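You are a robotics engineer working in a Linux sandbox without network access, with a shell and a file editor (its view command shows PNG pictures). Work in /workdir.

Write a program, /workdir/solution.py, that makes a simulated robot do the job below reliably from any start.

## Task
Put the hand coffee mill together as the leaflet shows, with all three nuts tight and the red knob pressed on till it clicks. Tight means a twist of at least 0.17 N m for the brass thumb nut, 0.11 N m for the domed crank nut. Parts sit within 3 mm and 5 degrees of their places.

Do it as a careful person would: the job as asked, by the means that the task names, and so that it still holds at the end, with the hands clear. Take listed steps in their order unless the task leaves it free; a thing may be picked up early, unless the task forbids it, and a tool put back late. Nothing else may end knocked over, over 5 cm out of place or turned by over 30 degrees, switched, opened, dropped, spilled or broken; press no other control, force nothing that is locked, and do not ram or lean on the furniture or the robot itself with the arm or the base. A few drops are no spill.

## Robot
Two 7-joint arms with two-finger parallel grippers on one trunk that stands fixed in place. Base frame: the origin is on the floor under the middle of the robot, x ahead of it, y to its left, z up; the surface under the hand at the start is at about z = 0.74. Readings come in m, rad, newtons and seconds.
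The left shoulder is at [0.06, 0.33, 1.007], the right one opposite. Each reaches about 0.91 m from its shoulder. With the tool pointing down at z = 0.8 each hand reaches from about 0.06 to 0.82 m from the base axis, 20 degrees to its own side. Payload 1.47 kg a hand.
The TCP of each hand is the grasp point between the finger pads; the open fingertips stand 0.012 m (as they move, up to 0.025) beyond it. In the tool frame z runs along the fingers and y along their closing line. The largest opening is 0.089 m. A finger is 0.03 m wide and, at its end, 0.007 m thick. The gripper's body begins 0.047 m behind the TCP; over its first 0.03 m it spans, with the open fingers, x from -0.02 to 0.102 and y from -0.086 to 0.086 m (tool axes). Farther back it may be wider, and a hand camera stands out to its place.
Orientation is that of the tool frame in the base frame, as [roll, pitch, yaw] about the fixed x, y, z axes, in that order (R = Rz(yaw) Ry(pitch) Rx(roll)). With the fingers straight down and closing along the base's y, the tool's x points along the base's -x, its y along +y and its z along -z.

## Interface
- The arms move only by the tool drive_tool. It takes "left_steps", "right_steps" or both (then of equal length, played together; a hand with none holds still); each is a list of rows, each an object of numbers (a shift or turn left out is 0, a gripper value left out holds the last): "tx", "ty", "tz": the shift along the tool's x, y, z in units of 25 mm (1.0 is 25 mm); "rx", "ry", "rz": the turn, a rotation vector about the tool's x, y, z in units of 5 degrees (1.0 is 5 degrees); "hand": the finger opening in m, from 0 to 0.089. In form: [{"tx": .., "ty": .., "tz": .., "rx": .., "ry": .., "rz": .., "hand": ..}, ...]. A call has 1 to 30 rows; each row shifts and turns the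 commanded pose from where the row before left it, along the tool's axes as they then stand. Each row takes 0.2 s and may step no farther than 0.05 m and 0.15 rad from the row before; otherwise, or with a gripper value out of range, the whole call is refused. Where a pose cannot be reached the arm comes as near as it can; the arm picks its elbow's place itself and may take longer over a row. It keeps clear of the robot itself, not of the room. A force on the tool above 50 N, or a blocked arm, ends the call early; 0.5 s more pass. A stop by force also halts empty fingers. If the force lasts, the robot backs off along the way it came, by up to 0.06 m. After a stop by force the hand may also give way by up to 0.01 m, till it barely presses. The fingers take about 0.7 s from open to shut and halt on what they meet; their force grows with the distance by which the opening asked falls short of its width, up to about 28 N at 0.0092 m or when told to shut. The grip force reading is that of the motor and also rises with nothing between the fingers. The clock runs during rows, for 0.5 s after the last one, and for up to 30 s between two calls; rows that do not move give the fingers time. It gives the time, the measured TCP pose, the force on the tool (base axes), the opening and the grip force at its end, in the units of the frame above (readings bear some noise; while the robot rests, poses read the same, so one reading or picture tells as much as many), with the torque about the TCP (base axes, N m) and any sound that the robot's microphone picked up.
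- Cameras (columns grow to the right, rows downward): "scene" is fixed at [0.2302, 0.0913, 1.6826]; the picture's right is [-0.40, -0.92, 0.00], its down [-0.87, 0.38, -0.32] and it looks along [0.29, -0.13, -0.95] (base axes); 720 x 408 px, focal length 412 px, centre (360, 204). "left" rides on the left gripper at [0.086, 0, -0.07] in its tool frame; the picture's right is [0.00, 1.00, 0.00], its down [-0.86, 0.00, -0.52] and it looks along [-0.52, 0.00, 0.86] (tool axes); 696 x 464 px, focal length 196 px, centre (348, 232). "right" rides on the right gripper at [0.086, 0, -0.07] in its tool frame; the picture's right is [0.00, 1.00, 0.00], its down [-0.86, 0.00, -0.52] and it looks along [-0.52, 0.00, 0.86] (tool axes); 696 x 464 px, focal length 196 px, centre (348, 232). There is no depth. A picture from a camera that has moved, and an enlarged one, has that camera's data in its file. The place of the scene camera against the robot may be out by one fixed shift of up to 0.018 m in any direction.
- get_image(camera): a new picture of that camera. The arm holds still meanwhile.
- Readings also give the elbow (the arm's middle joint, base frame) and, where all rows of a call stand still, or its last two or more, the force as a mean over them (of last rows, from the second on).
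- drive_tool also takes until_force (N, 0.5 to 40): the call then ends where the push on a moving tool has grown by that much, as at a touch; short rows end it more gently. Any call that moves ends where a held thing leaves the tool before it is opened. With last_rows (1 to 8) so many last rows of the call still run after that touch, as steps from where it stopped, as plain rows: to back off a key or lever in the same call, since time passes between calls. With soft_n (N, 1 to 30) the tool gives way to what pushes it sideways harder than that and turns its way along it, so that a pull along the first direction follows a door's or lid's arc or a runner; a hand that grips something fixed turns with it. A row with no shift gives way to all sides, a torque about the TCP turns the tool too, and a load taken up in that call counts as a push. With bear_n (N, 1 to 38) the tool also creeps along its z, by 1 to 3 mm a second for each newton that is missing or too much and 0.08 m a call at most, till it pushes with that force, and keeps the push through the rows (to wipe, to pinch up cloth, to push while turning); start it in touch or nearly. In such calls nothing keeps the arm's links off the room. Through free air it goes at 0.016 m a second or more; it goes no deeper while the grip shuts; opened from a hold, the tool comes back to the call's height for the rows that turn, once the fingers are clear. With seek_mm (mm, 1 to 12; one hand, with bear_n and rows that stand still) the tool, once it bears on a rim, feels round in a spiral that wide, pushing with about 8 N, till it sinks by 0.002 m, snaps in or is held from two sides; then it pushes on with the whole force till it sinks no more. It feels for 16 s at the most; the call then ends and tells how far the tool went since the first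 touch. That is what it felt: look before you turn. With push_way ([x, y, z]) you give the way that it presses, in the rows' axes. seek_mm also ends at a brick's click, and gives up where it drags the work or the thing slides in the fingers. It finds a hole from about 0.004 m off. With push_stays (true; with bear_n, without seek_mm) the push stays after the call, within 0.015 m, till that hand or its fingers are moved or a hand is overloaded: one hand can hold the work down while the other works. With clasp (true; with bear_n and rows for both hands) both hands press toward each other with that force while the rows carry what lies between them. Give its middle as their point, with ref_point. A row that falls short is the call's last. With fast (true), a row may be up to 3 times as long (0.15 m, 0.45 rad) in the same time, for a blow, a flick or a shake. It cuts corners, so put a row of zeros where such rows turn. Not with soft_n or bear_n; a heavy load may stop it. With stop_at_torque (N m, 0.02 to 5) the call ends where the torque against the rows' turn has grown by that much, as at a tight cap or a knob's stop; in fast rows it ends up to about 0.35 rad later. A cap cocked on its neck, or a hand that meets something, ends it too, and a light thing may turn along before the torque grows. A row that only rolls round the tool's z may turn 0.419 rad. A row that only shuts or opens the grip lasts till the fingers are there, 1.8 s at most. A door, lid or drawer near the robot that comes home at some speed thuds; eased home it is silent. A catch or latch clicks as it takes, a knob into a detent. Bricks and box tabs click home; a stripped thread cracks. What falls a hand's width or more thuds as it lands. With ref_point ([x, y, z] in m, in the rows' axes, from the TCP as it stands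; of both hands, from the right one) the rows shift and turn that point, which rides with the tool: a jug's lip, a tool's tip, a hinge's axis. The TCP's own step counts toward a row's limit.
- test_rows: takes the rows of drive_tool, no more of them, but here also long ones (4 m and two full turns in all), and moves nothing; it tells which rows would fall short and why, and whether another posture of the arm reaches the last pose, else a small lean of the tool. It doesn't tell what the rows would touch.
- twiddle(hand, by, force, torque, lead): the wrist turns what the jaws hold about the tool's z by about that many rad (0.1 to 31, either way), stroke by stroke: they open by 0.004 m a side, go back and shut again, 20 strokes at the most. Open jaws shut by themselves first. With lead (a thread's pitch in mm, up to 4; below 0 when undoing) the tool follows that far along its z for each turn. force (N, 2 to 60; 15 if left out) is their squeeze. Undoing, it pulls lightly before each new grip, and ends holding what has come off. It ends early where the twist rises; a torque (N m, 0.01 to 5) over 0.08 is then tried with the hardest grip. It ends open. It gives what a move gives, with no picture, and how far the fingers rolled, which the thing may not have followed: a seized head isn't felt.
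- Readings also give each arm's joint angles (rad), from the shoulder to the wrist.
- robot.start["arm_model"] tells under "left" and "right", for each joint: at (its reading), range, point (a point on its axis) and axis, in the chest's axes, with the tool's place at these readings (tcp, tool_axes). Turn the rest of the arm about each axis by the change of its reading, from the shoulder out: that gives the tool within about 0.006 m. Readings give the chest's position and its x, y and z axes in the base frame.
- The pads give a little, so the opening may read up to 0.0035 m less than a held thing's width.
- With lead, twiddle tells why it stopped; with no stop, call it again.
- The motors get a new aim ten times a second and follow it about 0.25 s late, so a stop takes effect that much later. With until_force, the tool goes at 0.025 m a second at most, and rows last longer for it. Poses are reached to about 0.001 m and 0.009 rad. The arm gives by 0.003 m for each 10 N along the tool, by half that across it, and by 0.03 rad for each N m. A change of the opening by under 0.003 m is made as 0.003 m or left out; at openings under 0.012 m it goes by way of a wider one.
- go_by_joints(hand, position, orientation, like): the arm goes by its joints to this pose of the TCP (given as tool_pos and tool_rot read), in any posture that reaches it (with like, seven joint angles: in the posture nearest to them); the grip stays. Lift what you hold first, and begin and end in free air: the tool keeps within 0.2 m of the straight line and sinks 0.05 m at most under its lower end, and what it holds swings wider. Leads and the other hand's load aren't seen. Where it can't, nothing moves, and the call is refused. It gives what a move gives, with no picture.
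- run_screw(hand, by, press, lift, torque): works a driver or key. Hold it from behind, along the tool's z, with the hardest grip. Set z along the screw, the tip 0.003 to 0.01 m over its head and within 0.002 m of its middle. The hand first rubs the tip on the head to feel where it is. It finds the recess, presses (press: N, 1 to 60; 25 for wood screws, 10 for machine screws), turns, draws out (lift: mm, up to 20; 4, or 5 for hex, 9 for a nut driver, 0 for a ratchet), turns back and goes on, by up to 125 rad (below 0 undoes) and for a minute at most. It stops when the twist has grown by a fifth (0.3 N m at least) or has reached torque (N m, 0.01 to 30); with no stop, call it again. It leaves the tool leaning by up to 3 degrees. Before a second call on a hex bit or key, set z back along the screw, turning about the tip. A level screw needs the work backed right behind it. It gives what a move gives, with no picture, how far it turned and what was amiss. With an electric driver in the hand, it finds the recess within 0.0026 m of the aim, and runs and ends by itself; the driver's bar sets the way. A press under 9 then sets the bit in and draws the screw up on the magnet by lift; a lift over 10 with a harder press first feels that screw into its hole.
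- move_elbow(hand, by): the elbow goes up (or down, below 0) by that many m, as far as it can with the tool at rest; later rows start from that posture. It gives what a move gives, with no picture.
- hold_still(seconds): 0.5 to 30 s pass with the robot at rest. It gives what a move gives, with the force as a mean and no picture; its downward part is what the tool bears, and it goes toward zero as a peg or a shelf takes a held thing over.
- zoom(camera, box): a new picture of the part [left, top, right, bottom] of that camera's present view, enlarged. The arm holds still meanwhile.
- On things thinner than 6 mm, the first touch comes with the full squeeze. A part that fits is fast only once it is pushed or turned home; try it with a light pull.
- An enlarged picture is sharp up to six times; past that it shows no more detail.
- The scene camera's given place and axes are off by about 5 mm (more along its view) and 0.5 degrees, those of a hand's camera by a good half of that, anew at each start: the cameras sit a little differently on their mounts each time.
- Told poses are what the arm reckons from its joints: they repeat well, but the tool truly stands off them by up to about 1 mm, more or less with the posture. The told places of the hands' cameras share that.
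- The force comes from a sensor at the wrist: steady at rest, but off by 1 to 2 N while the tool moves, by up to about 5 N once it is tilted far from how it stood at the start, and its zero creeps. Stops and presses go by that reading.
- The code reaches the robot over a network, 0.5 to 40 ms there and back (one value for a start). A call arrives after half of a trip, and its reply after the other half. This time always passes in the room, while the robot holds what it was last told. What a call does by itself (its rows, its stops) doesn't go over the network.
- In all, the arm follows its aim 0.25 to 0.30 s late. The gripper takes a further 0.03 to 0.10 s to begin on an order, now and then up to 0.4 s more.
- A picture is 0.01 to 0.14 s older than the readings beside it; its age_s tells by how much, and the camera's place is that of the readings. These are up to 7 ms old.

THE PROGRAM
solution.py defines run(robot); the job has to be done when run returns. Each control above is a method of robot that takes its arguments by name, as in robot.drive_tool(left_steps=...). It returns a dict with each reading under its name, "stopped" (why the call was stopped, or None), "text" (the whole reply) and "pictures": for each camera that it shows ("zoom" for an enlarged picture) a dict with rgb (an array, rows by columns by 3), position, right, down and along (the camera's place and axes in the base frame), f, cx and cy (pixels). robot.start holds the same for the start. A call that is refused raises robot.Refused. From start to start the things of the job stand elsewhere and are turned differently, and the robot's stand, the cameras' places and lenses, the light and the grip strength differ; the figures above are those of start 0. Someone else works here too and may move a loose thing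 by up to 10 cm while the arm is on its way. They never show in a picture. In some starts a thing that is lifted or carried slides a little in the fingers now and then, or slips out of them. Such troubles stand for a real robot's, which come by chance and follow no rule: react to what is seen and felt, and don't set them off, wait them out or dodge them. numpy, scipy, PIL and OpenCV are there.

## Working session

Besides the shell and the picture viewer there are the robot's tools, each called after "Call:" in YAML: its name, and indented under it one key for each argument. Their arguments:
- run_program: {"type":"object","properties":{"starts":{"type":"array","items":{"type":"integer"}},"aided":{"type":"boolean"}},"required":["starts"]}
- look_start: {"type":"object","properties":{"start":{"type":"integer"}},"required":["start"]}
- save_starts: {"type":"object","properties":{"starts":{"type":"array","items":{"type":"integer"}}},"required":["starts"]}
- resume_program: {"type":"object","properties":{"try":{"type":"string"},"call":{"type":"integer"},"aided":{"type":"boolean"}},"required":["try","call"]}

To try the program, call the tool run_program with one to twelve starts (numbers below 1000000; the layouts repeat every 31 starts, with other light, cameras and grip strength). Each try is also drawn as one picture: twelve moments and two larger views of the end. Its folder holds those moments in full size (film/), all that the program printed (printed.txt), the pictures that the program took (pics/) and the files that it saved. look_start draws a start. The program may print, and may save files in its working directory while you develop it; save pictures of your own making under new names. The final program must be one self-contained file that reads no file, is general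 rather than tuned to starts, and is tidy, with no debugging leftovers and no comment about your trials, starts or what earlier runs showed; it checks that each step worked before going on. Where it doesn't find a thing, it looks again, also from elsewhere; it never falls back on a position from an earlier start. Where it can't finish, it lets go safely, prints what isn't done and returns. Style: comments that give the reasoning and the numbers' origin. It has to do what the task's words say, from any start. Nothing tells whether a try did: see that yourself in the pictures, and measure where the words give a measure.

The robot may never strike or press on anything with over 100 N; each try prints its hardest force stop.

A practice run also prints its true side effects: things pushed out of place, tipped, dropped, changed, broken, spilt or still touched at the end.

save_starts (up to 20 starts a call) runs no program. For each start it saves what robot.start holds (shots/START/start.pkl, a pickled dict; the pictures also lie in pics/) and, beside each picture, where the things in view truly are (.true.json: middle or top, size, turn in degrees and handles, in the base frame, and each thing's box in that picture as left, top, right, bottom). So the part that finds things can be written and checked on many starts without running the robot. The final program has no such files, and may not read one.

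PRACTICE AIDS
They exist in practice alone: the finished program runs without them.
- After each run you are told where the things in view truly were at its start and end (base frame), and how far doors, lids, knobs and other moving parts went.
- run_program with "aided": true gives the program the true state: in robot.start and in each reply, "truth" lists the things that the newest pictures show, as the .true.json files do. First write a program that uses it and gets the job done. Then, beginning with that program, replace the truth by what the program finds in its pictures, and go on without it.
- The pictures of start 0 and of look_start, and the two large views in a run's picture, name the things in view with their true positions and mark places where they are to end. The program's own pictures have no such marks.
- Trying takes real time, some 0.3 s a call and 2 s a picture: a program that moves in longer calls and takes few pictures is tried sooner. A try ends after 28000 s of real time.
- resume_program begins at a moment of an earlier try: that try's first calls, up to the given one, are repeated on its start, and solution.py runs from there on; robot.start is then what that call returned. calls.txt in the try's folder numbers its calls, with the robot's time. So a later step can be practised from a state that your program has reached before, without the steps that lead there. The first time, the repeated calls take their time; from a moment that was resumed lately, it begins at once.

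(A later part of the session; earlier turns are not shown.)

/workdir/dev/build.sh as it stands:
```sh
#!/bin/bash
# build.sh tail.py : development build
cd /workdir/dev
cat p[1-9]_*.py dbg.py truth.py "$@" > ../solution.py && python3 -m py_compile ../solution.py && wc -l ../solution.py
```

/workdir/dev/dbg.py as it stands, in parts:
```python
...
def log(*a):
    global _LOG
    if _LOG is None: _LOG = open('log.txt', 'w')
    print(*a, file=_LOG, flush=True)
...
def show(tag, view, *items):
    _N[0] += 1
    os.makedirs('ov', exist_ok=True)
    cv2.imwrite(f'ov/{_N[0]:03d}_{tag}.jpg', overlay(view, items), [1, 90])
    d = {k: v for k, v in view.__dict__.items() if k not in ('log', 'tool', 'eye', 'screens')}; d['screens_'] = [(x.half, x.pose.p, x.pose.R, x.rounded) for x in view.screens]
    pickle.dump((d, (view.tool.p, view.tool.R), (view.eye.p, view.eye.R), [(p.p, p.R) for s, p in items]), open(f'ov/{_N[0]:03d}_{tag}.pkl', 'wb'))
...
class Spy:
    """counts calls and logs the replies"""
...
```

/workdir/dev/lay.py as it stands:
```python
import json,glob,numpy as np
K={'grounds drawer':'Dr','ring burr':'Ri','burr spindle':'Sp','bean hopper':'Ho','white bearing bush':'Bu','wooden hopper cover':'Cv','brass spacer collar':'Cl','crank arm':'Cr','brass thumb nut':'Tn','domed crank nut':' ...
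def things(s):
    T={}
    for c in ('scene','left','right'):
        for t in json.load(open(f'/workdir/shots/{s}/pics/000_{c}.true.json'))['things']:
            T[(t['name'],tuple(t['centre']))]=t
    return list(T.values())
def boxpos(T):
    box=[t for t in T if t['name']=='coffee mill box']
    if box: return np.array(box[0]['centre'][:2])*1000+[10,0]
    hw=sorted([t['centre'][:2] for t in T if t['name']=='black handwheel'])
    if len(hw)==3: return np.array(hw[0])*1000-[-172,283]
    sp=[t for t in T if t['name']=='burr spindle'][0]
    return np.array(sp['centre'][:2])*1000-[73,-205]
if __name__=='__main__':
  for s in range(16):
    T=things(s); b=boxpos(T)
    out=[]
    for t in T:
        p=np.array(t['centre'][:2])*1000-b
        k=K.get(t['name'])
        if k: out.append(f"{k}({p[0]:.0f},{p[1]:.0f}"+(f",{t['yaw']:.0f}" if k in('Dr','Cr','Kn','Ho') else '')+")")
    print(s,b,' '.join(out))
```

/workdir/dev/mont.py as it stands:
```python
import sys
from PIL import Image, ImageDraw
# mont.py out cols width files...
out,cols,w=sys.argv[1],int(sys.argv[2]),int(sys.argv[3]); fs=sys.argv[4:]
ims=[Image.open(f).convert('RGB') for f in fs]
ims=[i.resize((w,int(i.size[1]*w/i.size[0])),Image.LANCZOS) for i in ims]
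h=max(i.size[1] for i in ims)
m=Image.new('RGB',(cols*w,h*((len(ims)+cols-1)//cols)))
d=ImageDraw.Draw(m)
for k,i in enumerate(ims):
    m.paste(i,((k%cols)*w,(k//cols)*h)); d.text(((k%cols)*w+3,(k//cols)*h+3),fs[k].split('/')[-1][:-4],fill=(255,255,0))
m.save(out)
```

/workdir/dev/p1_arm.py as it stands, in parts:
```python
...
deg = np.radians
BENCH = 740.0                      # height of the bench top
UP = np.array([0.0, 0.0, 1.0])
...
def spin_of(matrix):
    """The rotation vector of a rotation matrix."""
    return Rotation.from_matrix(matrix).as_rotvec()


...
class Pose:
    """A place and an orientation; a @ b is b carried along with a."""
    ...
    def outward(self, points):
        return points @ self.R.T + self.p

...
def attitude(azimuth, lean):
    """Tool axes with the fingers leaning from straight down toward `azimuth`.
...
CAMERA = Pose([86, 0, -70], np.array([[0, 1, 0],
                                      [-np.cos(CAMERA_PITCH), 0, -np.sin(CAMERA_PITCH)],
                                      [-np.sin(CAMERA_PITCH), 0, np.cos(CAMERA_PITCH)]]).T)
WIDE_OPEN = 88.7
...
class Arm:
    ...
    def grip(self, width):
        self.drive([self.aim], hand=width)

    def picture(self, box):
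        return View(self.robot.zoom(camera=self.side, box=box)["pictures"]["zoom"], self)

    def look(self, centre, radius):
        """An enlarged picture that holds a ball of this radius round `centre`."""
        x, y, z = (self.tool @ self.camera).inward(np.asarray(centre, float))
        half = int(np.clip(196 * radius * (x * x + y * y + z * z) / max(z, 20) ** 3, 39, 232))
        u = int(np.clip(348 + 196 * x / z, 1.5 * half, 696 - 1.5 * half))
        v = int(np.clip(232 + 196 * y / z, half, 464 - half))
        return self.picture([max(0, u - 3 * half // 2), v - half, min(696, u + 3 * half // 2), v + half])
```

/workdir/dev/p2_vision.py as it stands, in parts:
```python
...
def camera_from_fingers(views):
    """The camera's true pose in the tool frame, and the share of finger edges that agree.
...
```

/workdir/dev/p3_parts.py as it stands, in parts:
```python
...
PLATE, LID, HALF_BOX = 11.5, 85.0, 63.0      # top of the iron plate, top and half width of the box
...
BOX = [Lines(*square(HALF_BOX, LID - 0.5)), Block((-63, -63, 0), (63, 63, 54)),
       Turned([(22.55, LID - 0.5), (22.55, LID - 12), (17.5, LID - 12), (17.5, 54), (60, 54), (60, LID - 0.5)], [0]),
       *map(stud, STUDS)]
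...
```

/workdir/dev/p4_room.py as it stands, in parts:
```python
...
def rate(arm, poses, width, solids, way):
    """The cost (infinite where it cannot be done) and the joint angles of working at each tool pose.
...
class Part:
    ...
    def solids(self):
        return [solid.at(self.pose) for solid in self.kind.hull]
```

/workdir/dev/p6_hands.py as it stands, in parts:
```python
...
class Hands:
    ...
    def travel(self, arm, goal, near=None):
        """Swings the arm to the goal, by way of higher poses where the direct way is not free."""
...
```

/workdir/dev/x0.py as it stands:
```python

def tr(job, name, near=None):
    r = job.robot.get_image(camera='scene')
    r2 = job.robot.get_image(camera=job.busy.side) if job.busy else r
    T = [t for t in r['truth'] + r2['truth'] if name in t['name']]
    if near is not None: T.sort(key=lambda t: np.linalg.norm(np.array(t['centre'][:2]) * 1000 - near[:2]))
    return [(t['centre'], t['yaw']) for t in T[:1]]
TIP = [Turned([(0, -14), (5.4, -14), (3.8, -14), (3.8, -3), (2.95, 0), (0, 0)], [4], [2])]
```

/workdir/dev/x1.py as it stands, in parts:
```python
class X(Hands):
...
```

View /tmp/m1.png

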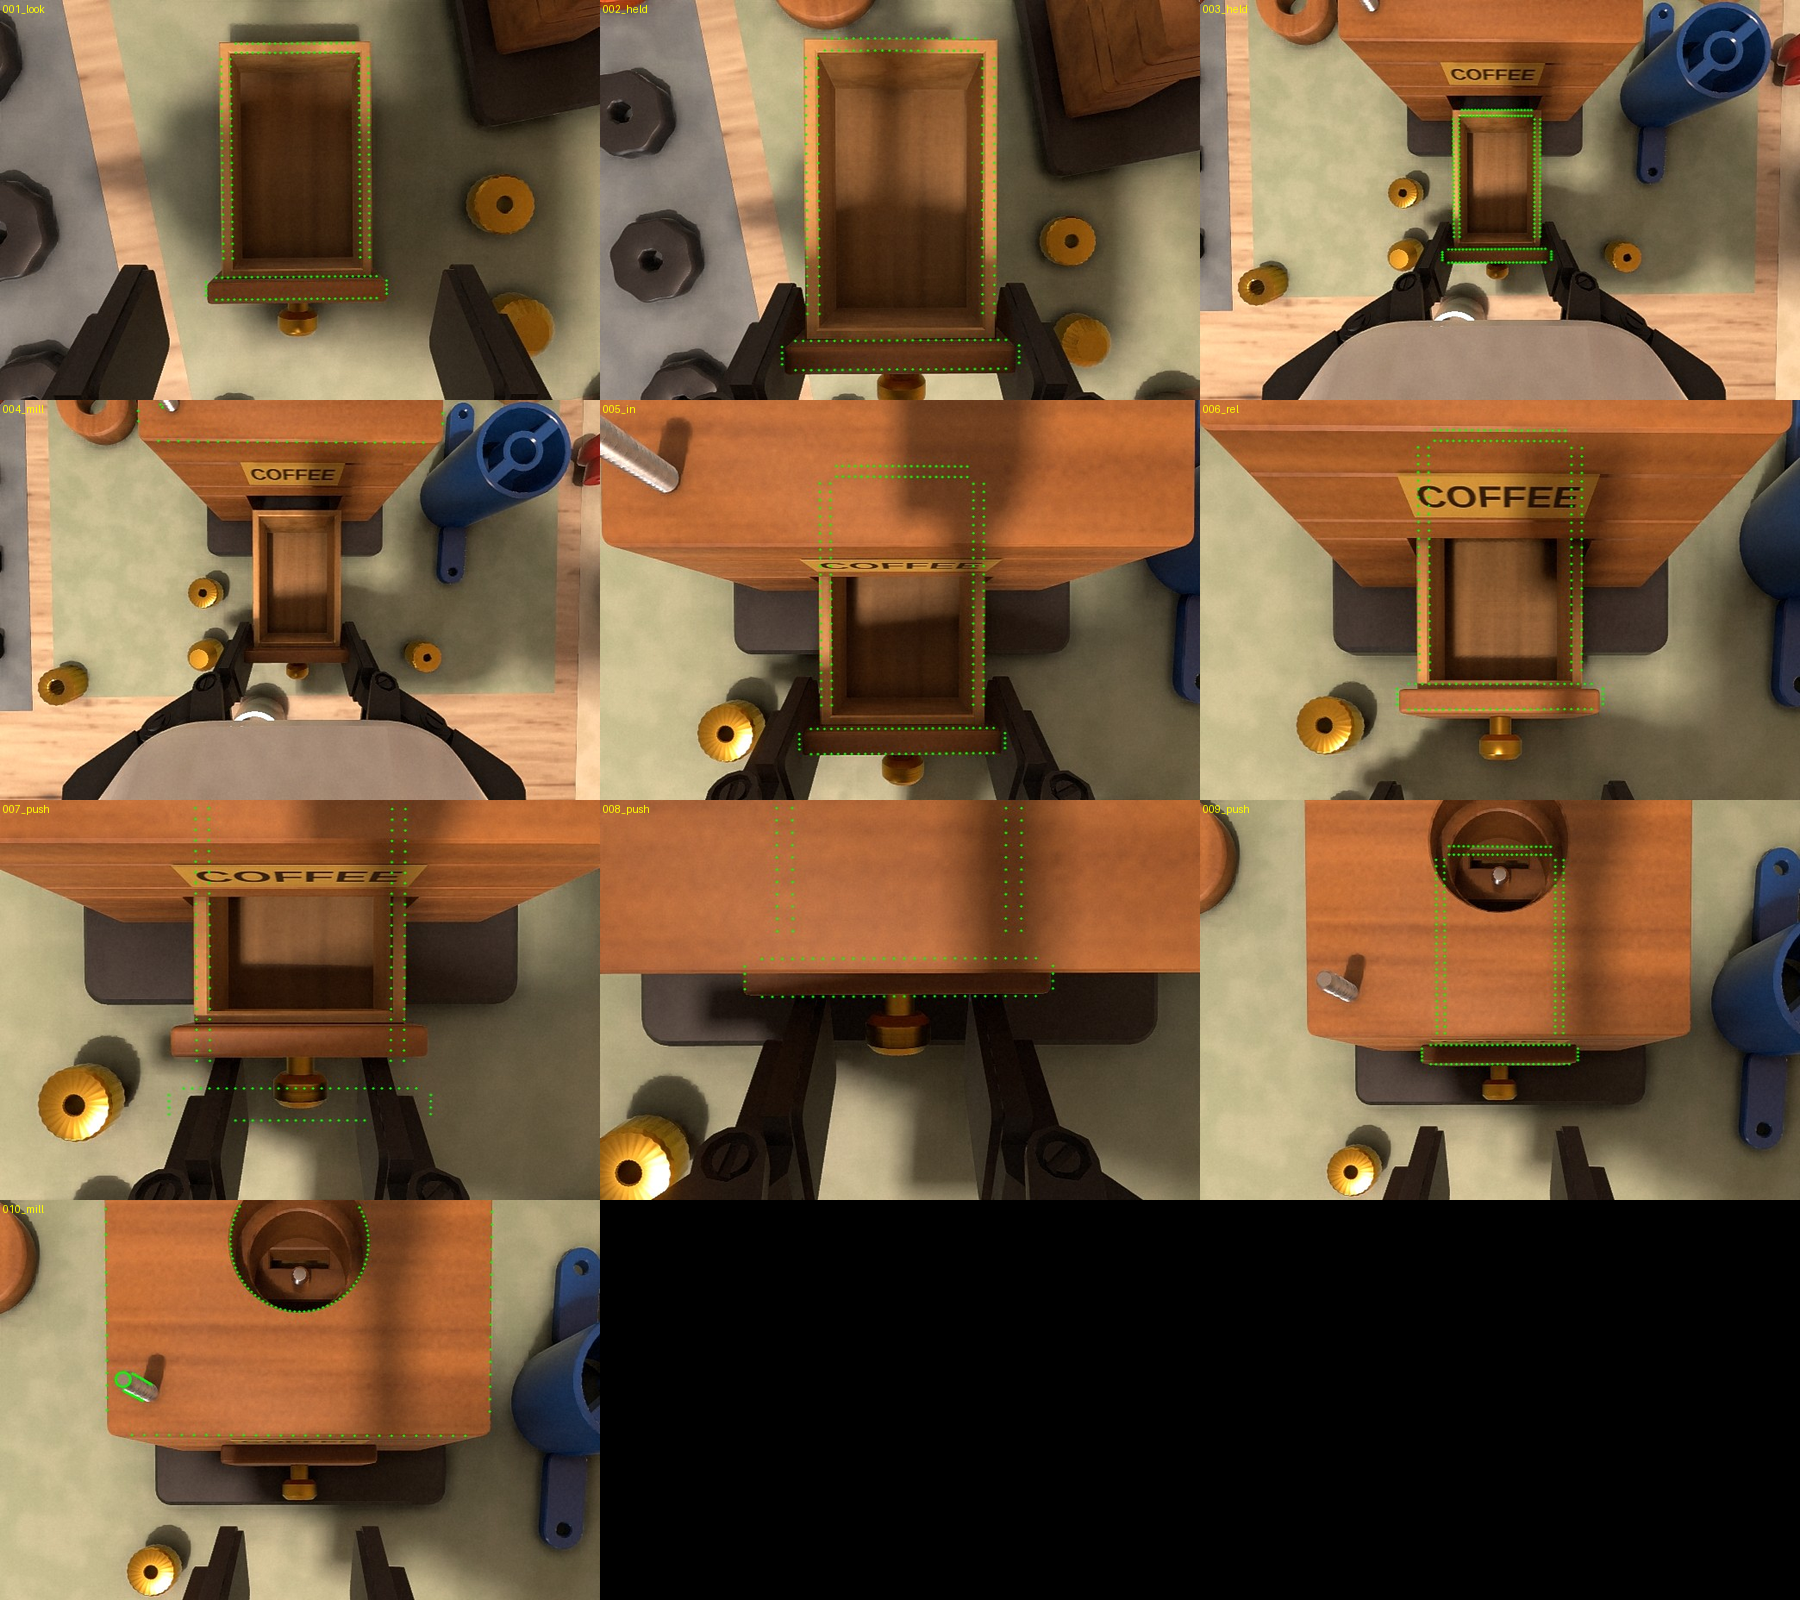

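```bash
cd /workdir; for d in runs/023_*; do ls -l --time-style=full-iso $d $d/ov | awk '{print $7,$9}' | sort | sed -n '4p;$p'; done; python3 dev/mont.py /tmp/m1.png 4 480 $(for s in 0 1 2 3 4 5 6 7 8 9 10 11 12 13 14 15; do echo shots/$s/pics/000_right.png; done); python3 dev/lay.py
```

```text
 
18:14:39.581709619 film
 
18:14:39.901709619 film
 
18:14:39.521709619 film
0 [670. -35.] Dr(-105,156,-101) Ri(-240,32) Sp(73,-205) Ho(-38,-144,-48) Bu(-256,-117) Cv(36,169) Cl(-206,204) Cr(-327,163,-159) Tn(-126,74) Tn(-179,-108) Dn(-177,76) Kn(-11,-264,169)
1 [720.  15.] Dr(-85,182,-52) Ri(-162,-36) Sp(74,-204) Ho(-32,-135,-45) Bu(15,-266) Cv(30,141) Cl(-202,183) Cr(-204,-129,172) Tn(-163,80) Tn(-276,89) Dn(-292,-154) Kn(-175,-247,80)
2 [670. -35.] Dr(-216,160,-28) Ri(-19,-262) Sp(73,-205) Ho(-32,-135,-45) Bu(-62,159) Cv(24,187) Cl(-269,-102) Cr(-174,4,-85) Tn(-218,-160) Tn(-267,35) Dn(-153,-109) Kn(-229,-36,-56)
3 [670.  65.] Dr(-120,154,-12) Ri(-166,-115) Sp(73,-205) Ho(-32,-135,-45) Bu(-266,-128) Cv(37,132) Cl(2,201) Cr(-202,48,-84) Tn(-256,-28) Tn(-298,79) Dn(-209,-54) Kn(-334,-168,156)
4 [720.  65.] Dr(-118,154,-23) Ri(-225,-241) Sp(73,-205) Ho(-38,-142,-50) Bu(-253,-23) Cv(43,147) Cl(-210,46) Cr(-266,127,38) Tn(-366,120) Tn(-247,-96) Dn(26,-276) Kn(-200,-162,95)
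5 [599. -79.] Dr(-13,199,-90) Ri(256,-218) Sp(73,-205) Ho(19,-94,-63) Bu(-112,19) Cv(118,189) Cl(-124,-189) Cr(19,269,5) Tn(-187,104) Tn(-138,206) Dn(-221,-196) Kn(-103,124,156)
6 [670. -85.] Dr(-53,137,-93) Ri(-305,-82) Sp(73,-205) Ho(-32,-135,-45) Bu(-253,-145) Cv(52,182) Cl(-244,8) Cr(-152,116,80) Tn(-238,90) Tn(-248,151) Dn(-163,-49) Kn(-157,-189,39)
7 [ 720. -135.] Dr(-95,188,-101) Ri(-170,-126) Sp(73,-205) Ho(-66,-153,-35) Bu(179,-259) Cv(38,159) Cl(-216,-37) Cr(-157,53,-41) Tn(-243,-128) Tn(-193,192) Dn(-293,-30) Kn(-242,-238,116)
8 [670. -35.] Dr(-232,186,82) Ri(-235,-248) Sp(73,-205) Ho(-32,-135,-45) Bu(-160,-106) Cv(47,134) Cl(-38,139) Cr(-173,91,-16) Tn(-323,-92) Tn(-171,-50) Dn(-12,-263) Kn(-235,-50,-69)
9 [643. -74.] Dr(-22,201,73) Ri(-80,-173) Sp(73,-205) Ho(-5,-96,-45) Bu(-244,-98) Cv(89,218) Cl(-118,233) Cr(-224,228,144) Tn(-138,160) Tn(-174,-32) Dn(-253,-196) Kn(-163,52,172)
10 [715. -32.] Dr(5,216,176) Ri(-132,-145) Sp(73,-205) Ho(-27,-88,-45) Bu(-38,-202) Cv(-154,248) Cl(-282,22) Cr(-174,132,-78) Tn(-159,-65) Tn(-124,35) Dn(-188,-158) Kn(-276,142,144)
11 [720. -35.] Dr(-59,184,-53) Ri(-270,40) Sp(90,-243) Ho(-32,-135,-45) Bu(-150,-244) Cv(68,179) Cl(-146,30) Cr(-238,-77,-71) Tn(-209,115) Tn(-199,173) Dn(-243,192) Kn(-185,-188,91)
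12 [720. -35.] Dr(-96,150,-78) Ri(-8,-266) Sp(73,-205) Ho(-32,-135,-45) Bu(-266,-98) Cv(19,130) Cl(-198,-213) Cr(-324,61,40) Tn(-216,-32) Tn(-263,167) Dn(-259,-205) Kn(-197,145,-91)
13 [670. -35.] Dr(-125,178,137) Ri(-167,-144) Sp(72,-252) Ho(-32,-135,-45) Bu(-153,-207) Cv(56,134) Cl(-173,-25) Cr(-275,-38,-118) Tn(-17,217) Tn(-291,241) Dn(-224,-227) Kn(-272,128,155)
14 [720. -35.] Dr(-109,158,-134) Ri(-303,-75) Sp(73,-205) Ho(-32,-135,-45) Bu(-203,-48) Cv(-226,214) Cl(33,163) Cr(-266,47,141) Tn(12,216) Tn(-137,42) Dn(-148,-238) Kn(-202,-117,175)
15 [670.  65.] Dr(-33,174,10) Ri(-281,-142) Sp(74,-226) Ho(-40,-175,-16) Bu(-271,-41) Cv(75,203) Cl(91,-115) Cr(-242,161,-173) Tn(-167,-91) Tn(-169,38) Dn(-144,103) Kn(-204,100,45)
```

View /tmp/m1.png

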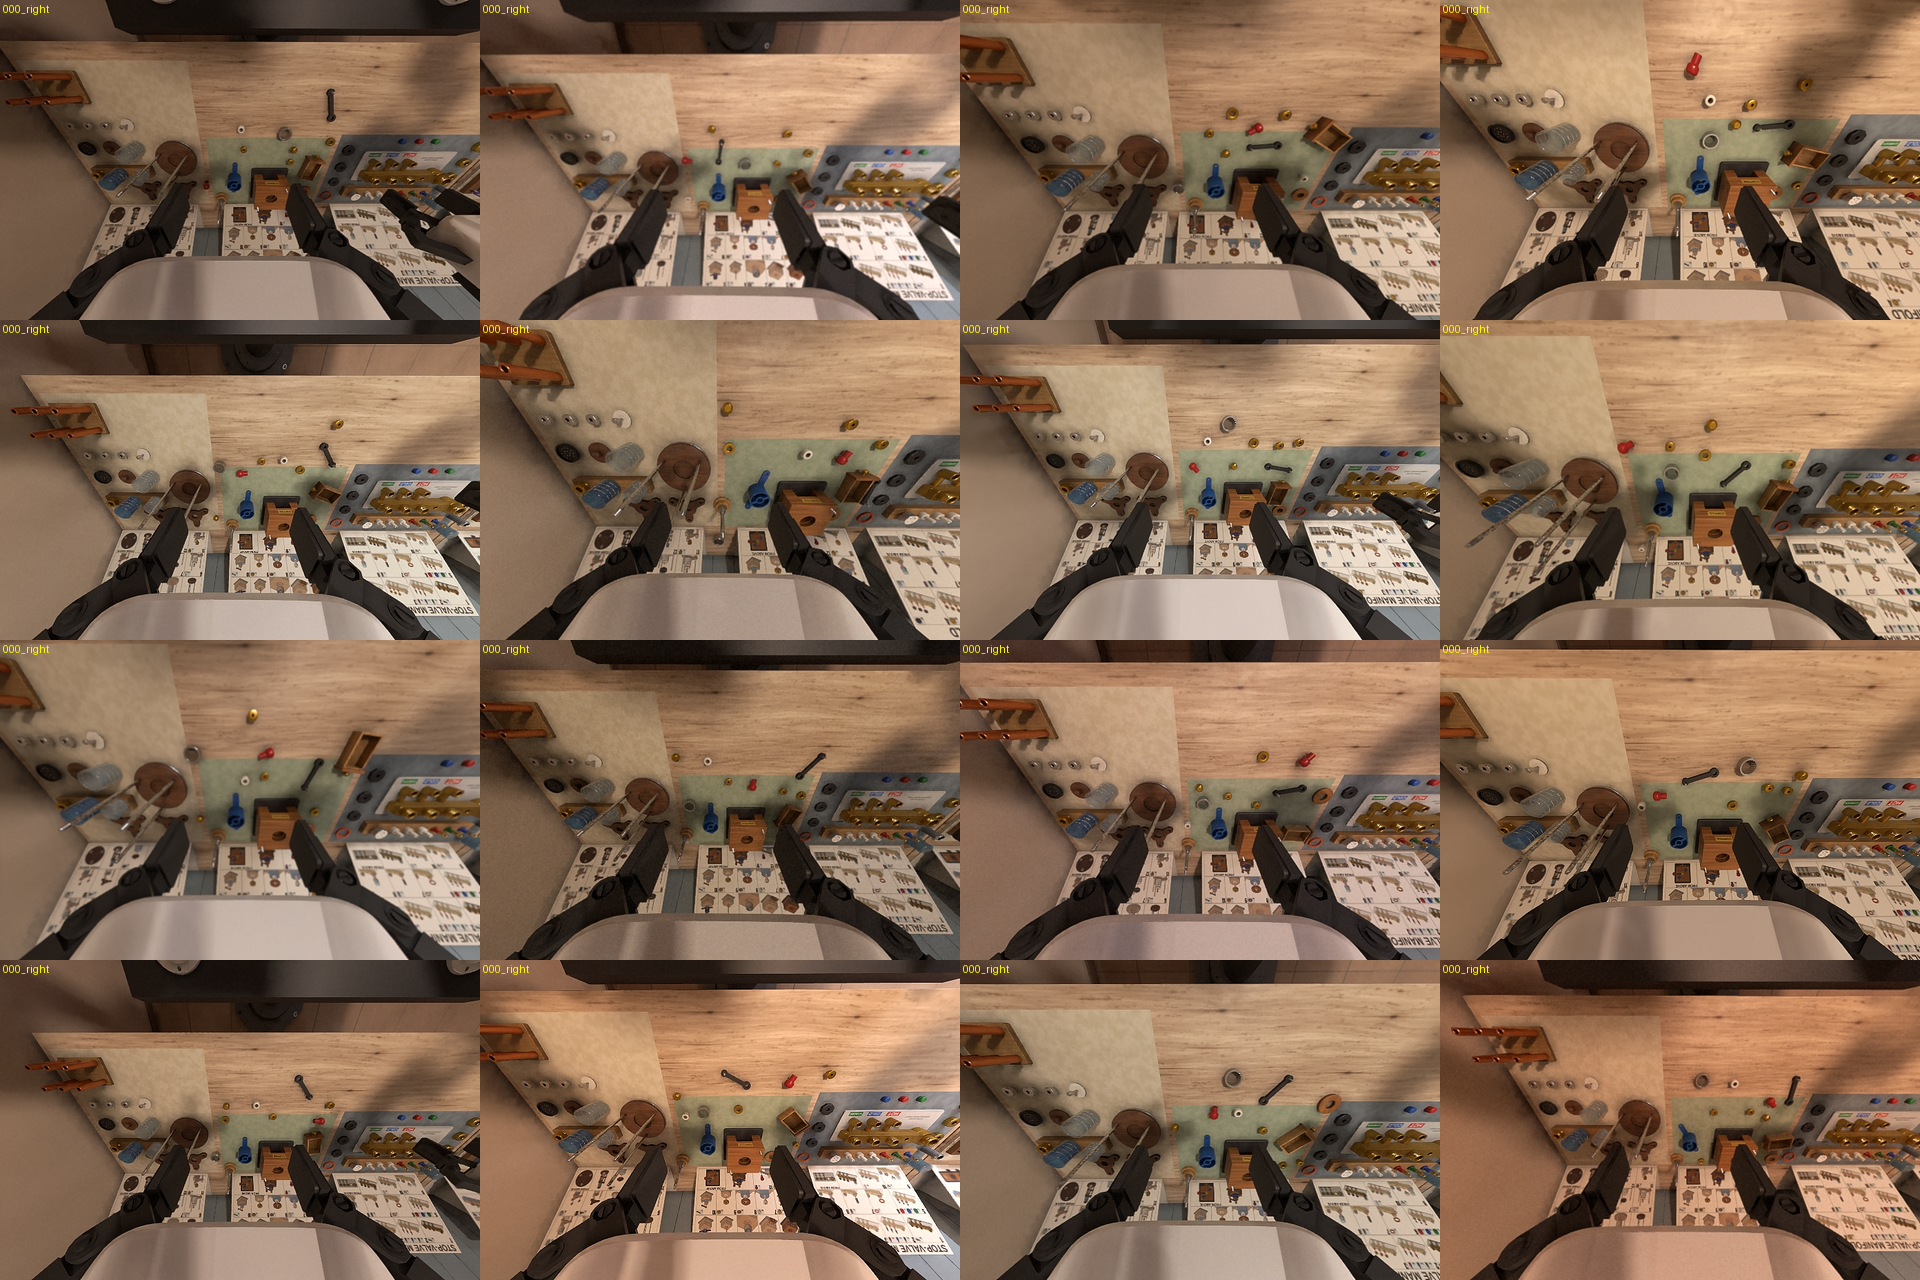

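```bash
cd /workdir/dev
cat > x3.py <<'EOF'

def run(robot):
    job = X(Spy(robot)); truth = list(robot.start['truth'])
    job.busy = job.arms[0]
    for arm in job.arms[::-1]:
        job.travel(arm, Pose([430, 60 * arm.sign, 1000], attitude(0, deg(35))))
        views = []
        for width in (16, WIDE_OPEN):
            arm.grip(width); views.append(arm.picture([203, 230, 493, 423])); show('fing', views[-1])
        arm.camera, sup = camera_from_fingers(views); log('cam', arm.camera.p, spin_of(CAMERA.R.T @ arm.camera.R) * 1000, sup)
        def go(eye, lean=30, first=False):
            poses = [Pose(eye - R @ arm.camera.p, R) for R in [attitude(deg(b), deg(lean)) for b in (0, -15, 15, -30, 30)]]
            cost, q = rate(arm, poses, WIDE_OPEN, job.solids(arm), 0 * UP); log(cost)
            k = (cost + [0, .3, .3, .6, .6]).argmin()
            job.travel(arm, poses[k], q[k])
        if job.mill is None:
            go(np.array([530, -35, 1150.]))
            show('wide', arm.picture([174, 40, 522, 272]))
            truth += robot.get_image(camera=arm.side)['truth']
            b = [t for t in truth if t['name'] == 'coffee mill box'][0]
            job.mill = Pose([b['centre'][0] * 1000 + 9, b['centre'][1] * 1000, BENCH])
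        pocket = job.mill.outward(LID * UP)
        for x, y, z in ((-90, -70, 300), (-50, 40, 165), (0, -40, 165), (0, 70, 300)):
            go(pocket + [x, y * arm.sign, z])
            show('par', arm.look(pocket, 70), (BOX, job.mill))
        for x, y in ((-50, 230), (-310, 130)):
            go(job.mill.outward(np.array([x, y * arm.sign, 340.])))
            show('survey', arm.picture([174, 70, 522, 302]))
            truth += robot.get_image(camera=arm.side)['truth']
    pickle.dump((truth, job.mill.p, [(a.camera.p, a.camera.R) for a in job.arms]), open('truth.pkl', 'wb'))
EOF
./build.sh x0.py x1.py x3.py; (sleep 75; free -m; top -bn1 | head -20) > /tmp/top.txt 2>&1 &
```

```text
1090 ../solution.py
```

Call:
run_program:
  starts: [31,32,33,34,35,36,37,38]
  aided: true

```text
start 31: the program ran to its end; ended at 71 s after 43 calls; force stops 0; side effects: none; picture: runs/037_start31/film.png
truly, at the start (base frame, m): grounds drawer middle [0.565, 0.121, 0.759], turned -101.0 degrees; ring burr middle [0.43, -0.002, 0.752], turned 39.0 degrees; burr spindle middle [0.743, -0.24, 0.816], turned -90.0 degrees; bean hopper middle [0.632, -0.179, 0.765], turned -48.0 degrees; white bearing bush middle [0.414, -0.152, 0.751], turned -171.0 degrees; wooden hopper cover middle [0.706, 0.135, 0.745], turned -4.0 degrees; brass spacer collar middle [0.464, 0.17, 0.745], turned 39.0 degrees; crank arm middle [0.342, 0.129, 0.753], turned -159.0 degrees; brass thumb nut middle [0.544, 0.04, 0.749], turned -114.0 degrees; brass thumb nut middle [0.491, -0.143, 0.749], turned -144.0 degrees; domed crank nut middle [0.493, 0.041, 0.751], turned -115.0 degrees; red crank knob middle [0.659, -0.298, 0.754], turned 169.0 degrees; black handwheel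 middle [0.498, 0.248, 0.746], turned -90.0 degrees; black handwheel middle [0.574, 0.248, 0.746], turned -90.0 degrees; drip tower stand middle [0.533, -0.395, 0.854], turned -90.0 degrees; blue index cap middle [0.462, 0.428, 0.747], turned -90.0 degrees
truly, at the end (base frame, m): grounds drawer middle [0.565, 0.121, 0.759], turned -101.0 degrees; ring burr middle [0.43, -0.002, 0.752], turned 39.0 degrees; burr spindle middle [0.743, -0.24, 0.816], turned -90.0 degrees; bean hopper middle [0.632, -0.179, 0.765], turned -48.0 degrees; white bearing bush middle [0.414, -0.152, 0.751], turned -171.0 degrees; wooden hopper cover middle [0.706, 0.135, 0.745], turned -4.0 degrees; brass spacer collar middle [0.464, 0.17, 0.745], turned 39.0 degrees; crank arm middle [0.342, 0.129, 0.753], turned -159.0 degrees; brass thumb nut middle [0.544, 0.04, 0.749], turned -114.0 degrees; brass thumb nut middle [0.491, -0.143, 0.749], turned -144.0 degrees; domed crank nut middle [0.493, 0.041, 0.751], turned -115.0 degrees; red crank knob middle [0.659, -0.298, 0.754], turned 169.0 degrees; black handwheel middle [0.498, 0.248, 0.746], turned -90.0 degrees; white stone filter middle [0.403, -0.532, 0.757], turned -90.0 degrees; coffee carafe middle [0.488, -0.532, 0.776], turned -90.0 degrees; black handwheel middle [0.574, 0.248, 0.746], turned -90.0 degrees

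start 32: the program ran to its end; ended at 72 s after 43 calls; force stops 0; side effects: none; picture: runs/037_start32/film.png
truly, at the start (base frame, m): grounds drawer middle [0.635, 0.197, 0.759], turned -52.0 degrees; ring burr middle [0.558, -0.021, 0.752], turned -24.0 degrees; burr spindle middle [0.794, -0.19, 0.816], turned -91.0 degrees; bean hopper middle [0.688, -0.12, 0.765], turned -45.0 degrees; white bearing bush middle [0.734, -0.252, 0.751], turned 88.0 degrees; wooden hopper cover middle [0.75, 0.156, 0.745], turned 2.0 degrees; brass spacer collar middle [0.518, 0.198, 0.745], turned -58.0 degrees; crank arm middle [0.516, -0.114, 0.753], turned 172.0 degrees; brass thumb nut middle [0.557, 0.095, 0.749], turned 163.0 degrees; brass thumb nut middle [0.444, 0.104, 0.749], turned 95.0 degrees; domed crank nut middle [0.428, -0.14, 0.751], turned 12.0 degrees; red crank knob middle [0.545, -0.232, 0.754], turned 80.0 degrees; black handwheel middle [0.548, 0.298, 0.746], turned -90.0 degrees; black handwheel middle [0.624, 0.298, 0.746], turned -90.0 degrees; coffee mill box middle [0.71, 0.015, 0.791], turned -90.0 degrees; drip tower stand middle [0.583, -0.345, 0.854], turned -90.0 degrees
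truly, at the end (base frame, m): grounds drawer middle [0.635, 0.197, 0.759], turned -52.0 degrees; ring burr middle [0.558, -0.021, 0.752], turned -24.0 degrees; burr spindle middle [0.794, -0.19, 0.816], turned -91.0 degrees; bean hopper middle [0.688, -0.12, 0.765], turned -45.0 degrees; white bearing bush middle [0.734, -0.252, 0.751], turned 88.0 degrees; wooden hopper cover middle [0.75, 0.156, 0.745], turned 2.0 degrees; brass spacer collar middle [0.518, 0.198, 0.745], turned -58.0 degrees; crank arm middle [0.516, -0.114, 0.753], turned 172.0 degrees; brass thumb nut middle [0.557, 0.095, 0.749], turned 163.0 degrees; brass thumb nut middle [0.444, 0.104, 0.749], turned 95.0 degrees; domed crank nut middle [0.428, -0.14, 0.751], turned 12.0 degrees; red crank knob middle [0.545, -0.232, 0.754], turned 80.0 degrees; black handwheel middle [0.548, 0.298, 0.746], turned -90.0 degrees; white stone filter middle [0.453, -0.482, 0.757], turned -90.0 degrees; black handwheel middle [0.624, 0.298, 0.746], turned -90.0 degrees; steel knurled nut middle [0.453, -0.548, 0.749], turned -90.0 degrees

start 33: the program ran to its end; ended at 66 s after 43 calls; force stops 0; side effects: none; picture: runs/037_start33/film.png
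truly, at the start (base frame, m): grounds drawer middle [0.454, 0.125, 0.759], turned -28.0 degrees; ring burr middle [0.651, -0.297, 0.752], turned 173.0 degrees; burr spindle middle [0.743, -0.24, 0.816], turned -90.0 degrees; bean hopper middle [0.638, -0.17, 0.765], turned -45.0 degrees; white bearing bush middle [0.608, 0.124, 0.751], turned -135.0 degrees; wooden hopper cover middle [0.694, 0.152, 0.745], turned -94.0 degrees; brass spacer collar middle [0.401, -0.137, 0.745], turned -1.0 degrees; crank arm middle [0.496, -0.031, 0.753], turned -85.0 degrees; brass thumb nut middle [0.452, -0.195, 0.749], turned -124.0 degrees; brass thumb nut middle [0.403, 0.0, 0.749], turned -22.0 degrees; domed crank nut middle [0.517, -0.144, 0.751], turned -157.0 degrees; red crank knob middle [0.441, -0.071, 0.754], turned -56.0 degrees; black handwheel middle [0.498, 0.248, 0.746], turned -90.0 degrees; black handwheel middle [0.574, 0.248, 0.746], turned -90.0 degrees; drip tower stand middle [0.533, -0.395, 0.854], turned -90.0 degrees; coffee mill box middle [0.66, -0.035, 0.791], turned -90.0 degrees
truly, at the end (base frame, m): grounds drawer middle [0.454, 0.125, 0.759], turned -28.0 degrees; ring burr middle [0.651, -0.297, 0.752], turned 173.0 degrees; burr spindle middle [0.743, -0.24, 0.816], turned -90.0 degrees; bean hopper middle [0.638, -0.17, 0.765], turned -45.0 degrees; white bearing bush middle [0.608, 0.124, 0.751], turned -135.0 degrees; wooden hopper cover middle [0.694, 0.152, 0.745], turned -94.0 degrees; brass spacer collar middle [0.401, -0.137, 0.745], turned -1.0 degrees; crank arm middle [0.496, -0.031, 0.753], turned -85.0 degrees; brass thumb nut middle [0.452, -0.195, 0.749], turned -124.0 degrees; brass thumb nut middle [0.403, 0.0,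 0.749], turned -22.0 degrees; domed crank nut middle [0.517, -0.144, 0.751], turned -157.0 degrees; red crank knob middle [0.441, -0.071, 0.754], turned -56.0 degrees; black handwheel middle [0.498, 0.248, 0.746], turned -90.0 degrees; white stone filter middle [0.403, -0.532, 0.757], turned -90.0 degrees; coffee carafe middle [0.488, -0.532, 0.776], turned -90.0 degrees; black handwheel middle [0.574, 0.248, 0.746], turned -90.0 degrees

start 34: the program ran to its end; ended at 68 s after 43 calls; force stops 0; side effects: none; picture: runs/037_start34/film.png
truly, at the start (base frame, m): grounds drawer middle [0.55, 0.219, 0.759], turned -12.0 degrees; ring burr middle [0.504, -0.05, 0.752], turned 135.0 degrees; burr spindle middle [0.743, -0.14, 0.816], turned -90.0 degrees; bean hopper middle [0.638, -0.07, 0.765], turned -45.0 degrees; white bearing bush middle [0.404, -0.063, 0.751], turned -179.0 degrees; wooden hopper cover middle [0.707, 0.197, 0.745], turned -82.0 degrees; brass spacer collar middle [0.672, 0.266, 0.745], turned 8.0 degrees; crank arm middle [0.468, 0.113, 0.753], turned -84.0 degrees; brass thumb nut middle [0.414, 0.037, 0.749], turned 74.0 degrees; brass thumb nut middle [0.372, 0.144, 0.749], turned -28.0 degrees; domed crank nut middle [0.461, 0.011, 0.751], turned -92.0 degrees; red crank knob middle [0.336, -0.103, 0.754], turned 156.0 degrees; black handwheel middle [0.498, 0.348, 0.746], turned -90.0 degrees; black handwheel middle [0.574, 0.348, 0.746], turned -90.0 degrees; black handwheel middle [0.65, 0.348, 0.746], turned -90.0 degrees; coffee mill box middle [0.66, 0.065, 0.791], turned -90.0 degrees
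truly, at the end (base frame, m): grounds drawer middle [0.55, 0.219, 0.759], turned -12.0 degrees; ring burr middle [0.504, -0.05, 0.752], turned 135.0 degrees; burr spindle middle [0.743, -0.14, 0.816], turned -90.0 degrees; bean hopper middle [0.638, -0.07, 0.765], turned -45.0 degrees; white bearing bush middle [0.404, -0.063, 0.751], turned -179.0 degrees; wooden hopper cover middle [0.707, 0.197, 0.745], turned -82.0 degrees; brass spacer collar middle [0.672, 0.266, 0.745], turned 8.0 degrees; crank arm middle [0.468, 0.113, 0.753], turned -84.0 degrees; brass thumb nut middle [0.414, 0.037, 0.749], turned 74.0 degrees; brass thumb nut middle [0.372, 0.144, 0.749], turned -28.0 degrees; domed crank nut middle [0.461, 0.011, 0.751], turned -92.0 degrees; red crank knob middle [0.336, -0.103, 0.754], turned 156.0 degrees; black handwheel middle [0.498, 0.348, 0.746], turned -90.0 degrees; white stone filter middle [0.403, -0.432, 0.757], turned -90.0 degrees; steel knurled nut middle [0.403, -0.498, 0.749], turned -90.0 degrees; coffee carafe middle [0.488, -0.432, 0.776], turned -90.0 degrees

start 35: the program ran to its end; ended at 71 s after 43 calls; force stops 0; side effects: none; picture: runs/037_start35/film.png
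truly, at the start (base frame, m): grounds drawer middle [0.602, 0.219, 0.759], turned -23.0 degrees; ring burr middle [0.496, -0.176, 0.752], turned -171.0 degrees; burr spindle middle [0.793, -0.14, 0.816], turned -90.0 degrees; bean hopper middle [0.682, -0.077, 0.765], turned -50.0 degrees; white bearing bush middle [0.467, 0.042, 0.751], turned -41.0 degrees; wooden hopper cover middle [0.762, 0.213, 0.745], turned 80.0 degrees; brass spacer collar middle [0.509, 0.111, 0.745], turned 97.0 degrees; crank arm middle [0.454, 0.193, 0.753], turned 38.0 degrees; brass thumb nut middle [0.354, 0.185, 0.749], turned 104.0 degrees; brass thumb nut middle [0.473, -0.031, 0.749], turned -31.0 degrees; domed crank nut middle [0.747, -0.211, 0.751], turned 101.0 degrees; red crank knob middle [0.52, -0.096, 0.754], turned 95.0 degrees; black handwheel middle [0.548, 0.348, 0.746], turned -90.0 degrees; black handwheel middle [0.624, 0.348, 0.746], turned -90.0 degrees; drip tower stand middle [0.583, -0.295, 0.854], turned -90.0 degrees; coffee mill box middle [0.71, 0.065, 0.791], turned -90.0 degrees
truly, at the end (base frame, m): grounds drawer middle [0.602, 0.219, 0.759], turned -23.0 degrees; ring burr middle [0.496, -0.176, 0.752], turned -171.0 degrees; burr spindle middle [0.793, -0.14, 0.816], turned -90.0 degrees; bean hopper middle [0.682, -0.077, 0.765], turned -50.0 degrees; white bearing bush middle [0.467, 0.042, 0.751], turned -41.0 degrees; wooden hopper cover middle [0.762, 0.213, 0.745], turned 80.0 degrees; brass spacer collar middle [0.509, 0.111, 0.745], turned 97.0 degrees; crank arm middle [0.454, 0.193, 0.753], turned 38.0 degrees; brass thumb nut middle [0.354, 0.185, 0.749], turned 104.0 degrees; brass thumb nut middle [0.473, -0.031, 0.749],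 turned -31.0 degrees; domed crank nut middle [0.747, -0.211, 0.751], turned 101.0 degrees; red crank knob middle [0.52, -0.096, 0.754], turned 95.0 degrees; black handwheel middle [0.548, 0.348, 0.746], turned -90.0 degrees; white stone filter middle [0.453, -0.432, 0.757], turned -90.0 degrees; steel knurled nut middle [0.453, -0.498, 0.749], turned -90.0 degrees; peg block middle [0.343, -0.577, 0.756], turned -90.0 degrees

start 36: the program ran to its end; ended at 72 s after 43 calls; force stops 0; side effects: none; picture: runs/037_start36/film.png
truly, at the start (base frame, m): grounds drawer middle [0.586, 0.12, 0.759], turned -90.0 degrees; ring burr middle [0.855, -0.297, 0.752], turned 124.0 degrees; burr spindle middle [0.672, -0.284, 0.816], turned -92.0 degrees; bean hopper middle [0.618, -0.173, 0.765], turned -63.0 degrees; white bearing bush middle [0.487, -0.06, 0.751], turned 142.0 degrees; wooden hopper cover middle [0.717, 0.11, 0.745], turned 27.0 degrees; brass spacer collar middle [0.475, -0.267, 0.745], turned 68.0 degrees; crank arm middle [0.618, 0.19, 0.753], turned 5.0 degrees; brass thumb nut middle [0.412, 0.025, 0.749], turned -64.0 degrees; brass thumb nut middle [0.461, 0.127, 0.749], turned 73.0 degrees; domed crank nut middle [0.378, -0.275, 0.751], turned -40.0 degrees; red crank knob middle [0.496, 0.046, 0.754], turned 156.0 degrees; black handwheel middle [0.498, 0.248, 0.746], turned -90.0 degrees; black handwheel middle [0.574, 0.248, 0.746], turned -90.0 degrees; drip tower stand middle [0.533, -0.395, 0.854], turned -90.0 degrees; black handwheel middle [0.65, 0.248, 0.746], turned -90.0 degrees
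truly, at the end (base frame, m): grounds drawer middle [0.586, 0.12, 0.759], turned -90.0 degrees; ring burr middle [0.855, -0.297, 0.752], turned 124.0 degrees; burr spindle middle [0.672, -0.284, 0.816], turned -92.0 degrees; bean hopper middle [0.618, -0.173, 0.765], turned -63.0 degrees; white bearing bush middle [0.487, -0.06, 0.751], turned 142.0 degrees; wooden hopper cover middle [0.717, 0.11, 0.745], turned 27.0 degrees; brass spacer collar middle [0.475, -0.267, 0.745], turned 68.0 degrees; crank arm middle [0.618, 0.19, 0.753], turned 5.0 degrees; brass thumb nut middle [0.412, 0.025, 0.749], turned -64.0 degrees; brass thumb nut middle [0.461, 0.127, 0.749], turned 73.0 degrees; domed crank nut middle [0.378, -0.275, 0.751], turned -40.0 degrees; red crank knob middle [0.496, 0.046, 0.754], turned 156.0 degrees; black handwheel middle [0.498, 0.248, 0.746], turned -90.0 degrees; white stone filter middle [0.403, -0.532, 0.757], turned -90.0 degrees; coffee carafe middle [0.488, -0.532, 0.776], turned -90.0 degrees; black handwheel middle [0.574, 0.248, 0.746], turned -90.0 degrees

start 37: the program ran to its end; ended at 68 s after 43 calls; force stops 0; side effects: none; picture: runs/037_start37/film.png
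truly, at the start (base frame, m): grounds drawer middle [0.617, 0.052, 0.759], turned -93.0 degrees; ring burr middle [0.365, -0.167, 0.752], turned 87.0 degrees; burr spindle middle [0.743, -0.29, 0.816], turned -90.0 degrees; bean hopper middle [0.638, -0.22, 0.765], turned -45.0 degrees; white bearing bush middle [0.417, -0.23, 0.751], turned -146.0 degrees; wooden hopper cover middle [0.722, 0.097, 0.745], turned -89.0 degrees; brass spacer collar middle [0.426, -0.077, 0.745], turned -42.0 degrees; crank arm middle [0.518, 0.031, 0.753], turned 80.0 degrees; brass thumb nut middle [0.432, 0.005, 0.749], turned -150.0 degrees; brass thumb nut middle [0.422, 0.066, 0.749], turned 49.0 degrees; domed crank nut middle [0.507, -0.134, 0.751], turned 171.0 degrees; red crank knob middle [0.513, -0.274, 0.754], turned 39.0 degrees; black handwheel middle [0.498, 0.198, 0.746], turned -90.0 degrees; black handwheel middle [0.574, 0.198, 0.746], turned -90.0 degrees; blue index cap middle [0.462, 0.378, 0.747], turned -90.0 degrees; black handwheel middle [0.65, 0.198, 0.746], turned -90.0 degrees
truly, at the end (base frame, m): grounds drawer middle [0.617, 0.052, 0.759], turned -93.0 degrees; ring burr middle [0.365, -0.167, 0.752], turned 87.0 degrees; burr spindle middle [0.743, -0.29, 0.816], turned -90.0 degrees; bean hopper middle [0.638, -0.22, 0.765], turned -45.0 degrees; white bearing bush middle [0.417, -0.23, 0.751], turned -146.0 degrees; wooden hopper cover middle [0.722, 0.097, 0.745], turned -89.0 degrees; brass spacer collar middle [0.426, -0.077, 0.745], turned -42.0 degrees; crank arm middle [0.518, 0.031, 0.753], turned 80.0 degrees; brass thumb nut middle [0.432, 0.005, 0.749], turned -150.0 degrees; brass thumb nut middle [0.422, 0.066, 0.749], turned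 49.0 degrees; domed crank nut middle [0.507, -0.134, 0.751], turned 171.0 degrees; red crank knob middle [0.513, -0.274, 0.754], turned 39.0 degrees; black handwheel middle [0.498, 0.198, 0.746], turned -90.0 degrees; black handwheel middle [0.574, 0.198, 0.746], turned -90.0 degrees; white stone filter middle [0.403, -0.582, 0.757], turned -90.0 degrees; drip tower stand middle [0.533, -0.445, 0.854], turned -90.0 degrees

start 38: the program ran to its end; ended at 67 s after 43 calls; force stops 0; side effects: none; picture: runs/037_start38/film.png
truly, at the start (base frame, m): grounds drawer middle [0.625, 0.053, 0.759], turned -101.0 degrees; ring burr middle [0.55, -0.261, 0.752], turned -106.0 degrees; burr spindle middle [0.793, -0.34, 0.816], turned -90.0 degrees; bean hopper middle [0.654, -0.288, 0.765], turned -35.0 degrees; white bearing bush middle [0.899, -0.394, 0.751], turned 7.0 degrees; wooden hopper cover middle [0.758, 0.024, 0.745], turned -61.0 degrees; brass spacer collar middle [0.504, -0.172, 0.745], turned 24.0 degrees; crank arm middle [0.563, -0.082, 0.753], turned -41.0 degrees; brass thumb nut middle [0.477, -0.263, 0.749], turned 5.0 degrees; brass thumb nut middle [0.527, 0.057, 0.749], turned -14.0 degrees; domed crank nut middle [0.427, -0.165, 0.751], turned 24.0 degrees; red crank knob middle [0.478, -0.373, 0.754], turned 116.0 degrees; black handwheel middle [0.548, 0.148, 0.746], turned -90.0 degrees; black handwheel middle [0.624, 0.148, 0.746], turned -90.0 degrees; drip tower stand middle [0.583, -0.495, 0.854], turned -90.0 degrees; blue index cap middle [0.512, 0.328, 0.747], turned -90.0 degrees
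truly, at the end (base frame, m): grounds drawer middle [0.625, 0.053, 0.759], turned -101.0 degrees; ring burr middle [0.55, -0.261, 0.752], turned -106.0 degrees; burr spindle middle [0.793, -0.34, 0.816], turned -90.0 degrees; bean hopper middle [0.654, -0.288, 0.765], turned -35.0 degrees; white bearing bush middle [0.899, -0.394, 0.751], turned 7.0 degrees; wooden hopper cover middle [0.758, 0.024, 0.745], turned -61.0 degrees; brass spacer collar middle [0.504, -0.172, 0.745], turned 24.0 degrees; crank arm middle [0.563, -0.082, 0.753], turned -41.0 degrees; brass thumb nut middle [0.477, -0.263, 0.749], turned 5.0 degrees; brass thumb nut middle [0.527, 0.057, 0.749], turned -14.0 degrees; domed crank nut middle [0.427, -0.165, 0.751], turned 24.0 degrees; red crank knob middle [0.478, -0.373, 0.754], turned 116.0 degrees; black handwheel middle [0.548, 0.148, 0.746], turned -90.0 degrees; black handwheel middle [0.624, 0.148, 0.746], turned -90.0 degrees; coffee mill box middle [0.71, -0.135, 0.791], turned -90.0 degrees; white stone filter middle [0.453, -0.632, 0.757], turned -90.0 degrees
```

```bash
cat /tmp/top.txt; cd /workdir; grep -v '#' runs/037_start36/log.txt; tail -1 runs/037_start36/log.txt; python3 dev/mont.py /tmp/m1.png 4 480 $(ls runs/037_start36/ov/*.jpg | grep -v fing)
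```

```text
               total        used        free      shared  buff/cache   available
Mem:            3984        1206        2681          13         316        2778
Swap:              0           0           0
top - 19:17:50 up  2:57,  0 users,  load average: 2.88, 0.80, 0.26
Tasks: 111 total, 5 running, 106 sleep, 0 d-sleep, 0 stopped, 0 zombie
%Cpu(s): 10.3 us, 89.7 sy,  0.0 ni,  0.0 id,  0.0 wa,  0.0 hi,  0.0 si,  0.0 st 
MiB Mem :   3984.7 total,   2620.7 free,   1265.9 used,    317.7 buff/cache     
MiB Swap:      0.0 total,      0.0 free,      0.0 used.   2718.8 avail Mem 

  PID USER      PR  NI    VIRT    RES    SHR S  %CPU  %MEM     TIME+ COMMAND
 4771 agent     20   0  597096 184692  50448 R  68.1   4.5   0:05.57 python3.13
 4755 agent     20   0  622888 220632  50300 R  32.0   5.4   0:06.71 python3.13
 4776 agent     20   0  523512 206688  50172 R  32.0   5.1   0:04.83 python3.13
 4780 agent     20   0  633396 217956  50576 R  32.0   5.3   0:04.82 python3.13
 2939 root      20   0       0      0      0 I   4.0   0.0   0:01.29 kworker/1+
 4060 root      20   0       0      0      0 I   4.0   0.0   0:04.02 kdamond.0
 4744 agent     20   0  492904 111240  50388 S   4.0   2.7   0:11.55 python3.13
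 4785 agent     20   0    8488   5564   3300 R   4.0   0.1   0:00.03 top
    1 root      10 -10   72364  19064   9296 S   0.0   0.5   0:22.29 process_a+
    2 root      20   0       0      0      0 S   0.0   0.0   0:00.01 kthreadd
    3 root      20   0       0      0      0 S   0.0   0.0   0:00.00 pool_work+
    4 root       0 -20       0      0      0 I   0.0   0.0   0:00.00 kworker/R+
    5 root       0 -20       0      0      0 I   0.0   0.0   0:00.00 kworker/R+
cam [ 84.29   1.46 -66.1 ] [10.69  1.67  2.09] 0.6156716417910447
[1.76 1.8  1.69 1.83 1.61]
[1.77 1.8  1.71 1.83 1.62]
[2.1  1.84 2.51 1.86 2.57]
[1.78 1.82 1.82 1.83 1.76]
[1.71 1.77 1.63 1.8  1.65]
[1.85 1.76 1.85 1.8  1.75]
[1.74 1.82 1.64 1.85 1.59]
cam [ 86.23  -1.79 -66.35] [ 5.39 -0.7  -5.67] 0.7649253731343284
[1.78 1.73 1.82 1.65 2.24]
[1.87 2.15 1.84 2.18 1.85]
[1.78 1.71 1.82 1.61 2.2 ]
[1.73 1.66 1.78 1.62 1.83]
[1.84 1.86 1.77 1.83 1.81]
[1.81 1.72 1.84 1.63 1.86]
   #37 t71.9 l go_by 0  p[317.5  93.  979.5] F[-0.5, 0.5, -0.7] M[-0.06, -0.13, -0.03] w88.8
```

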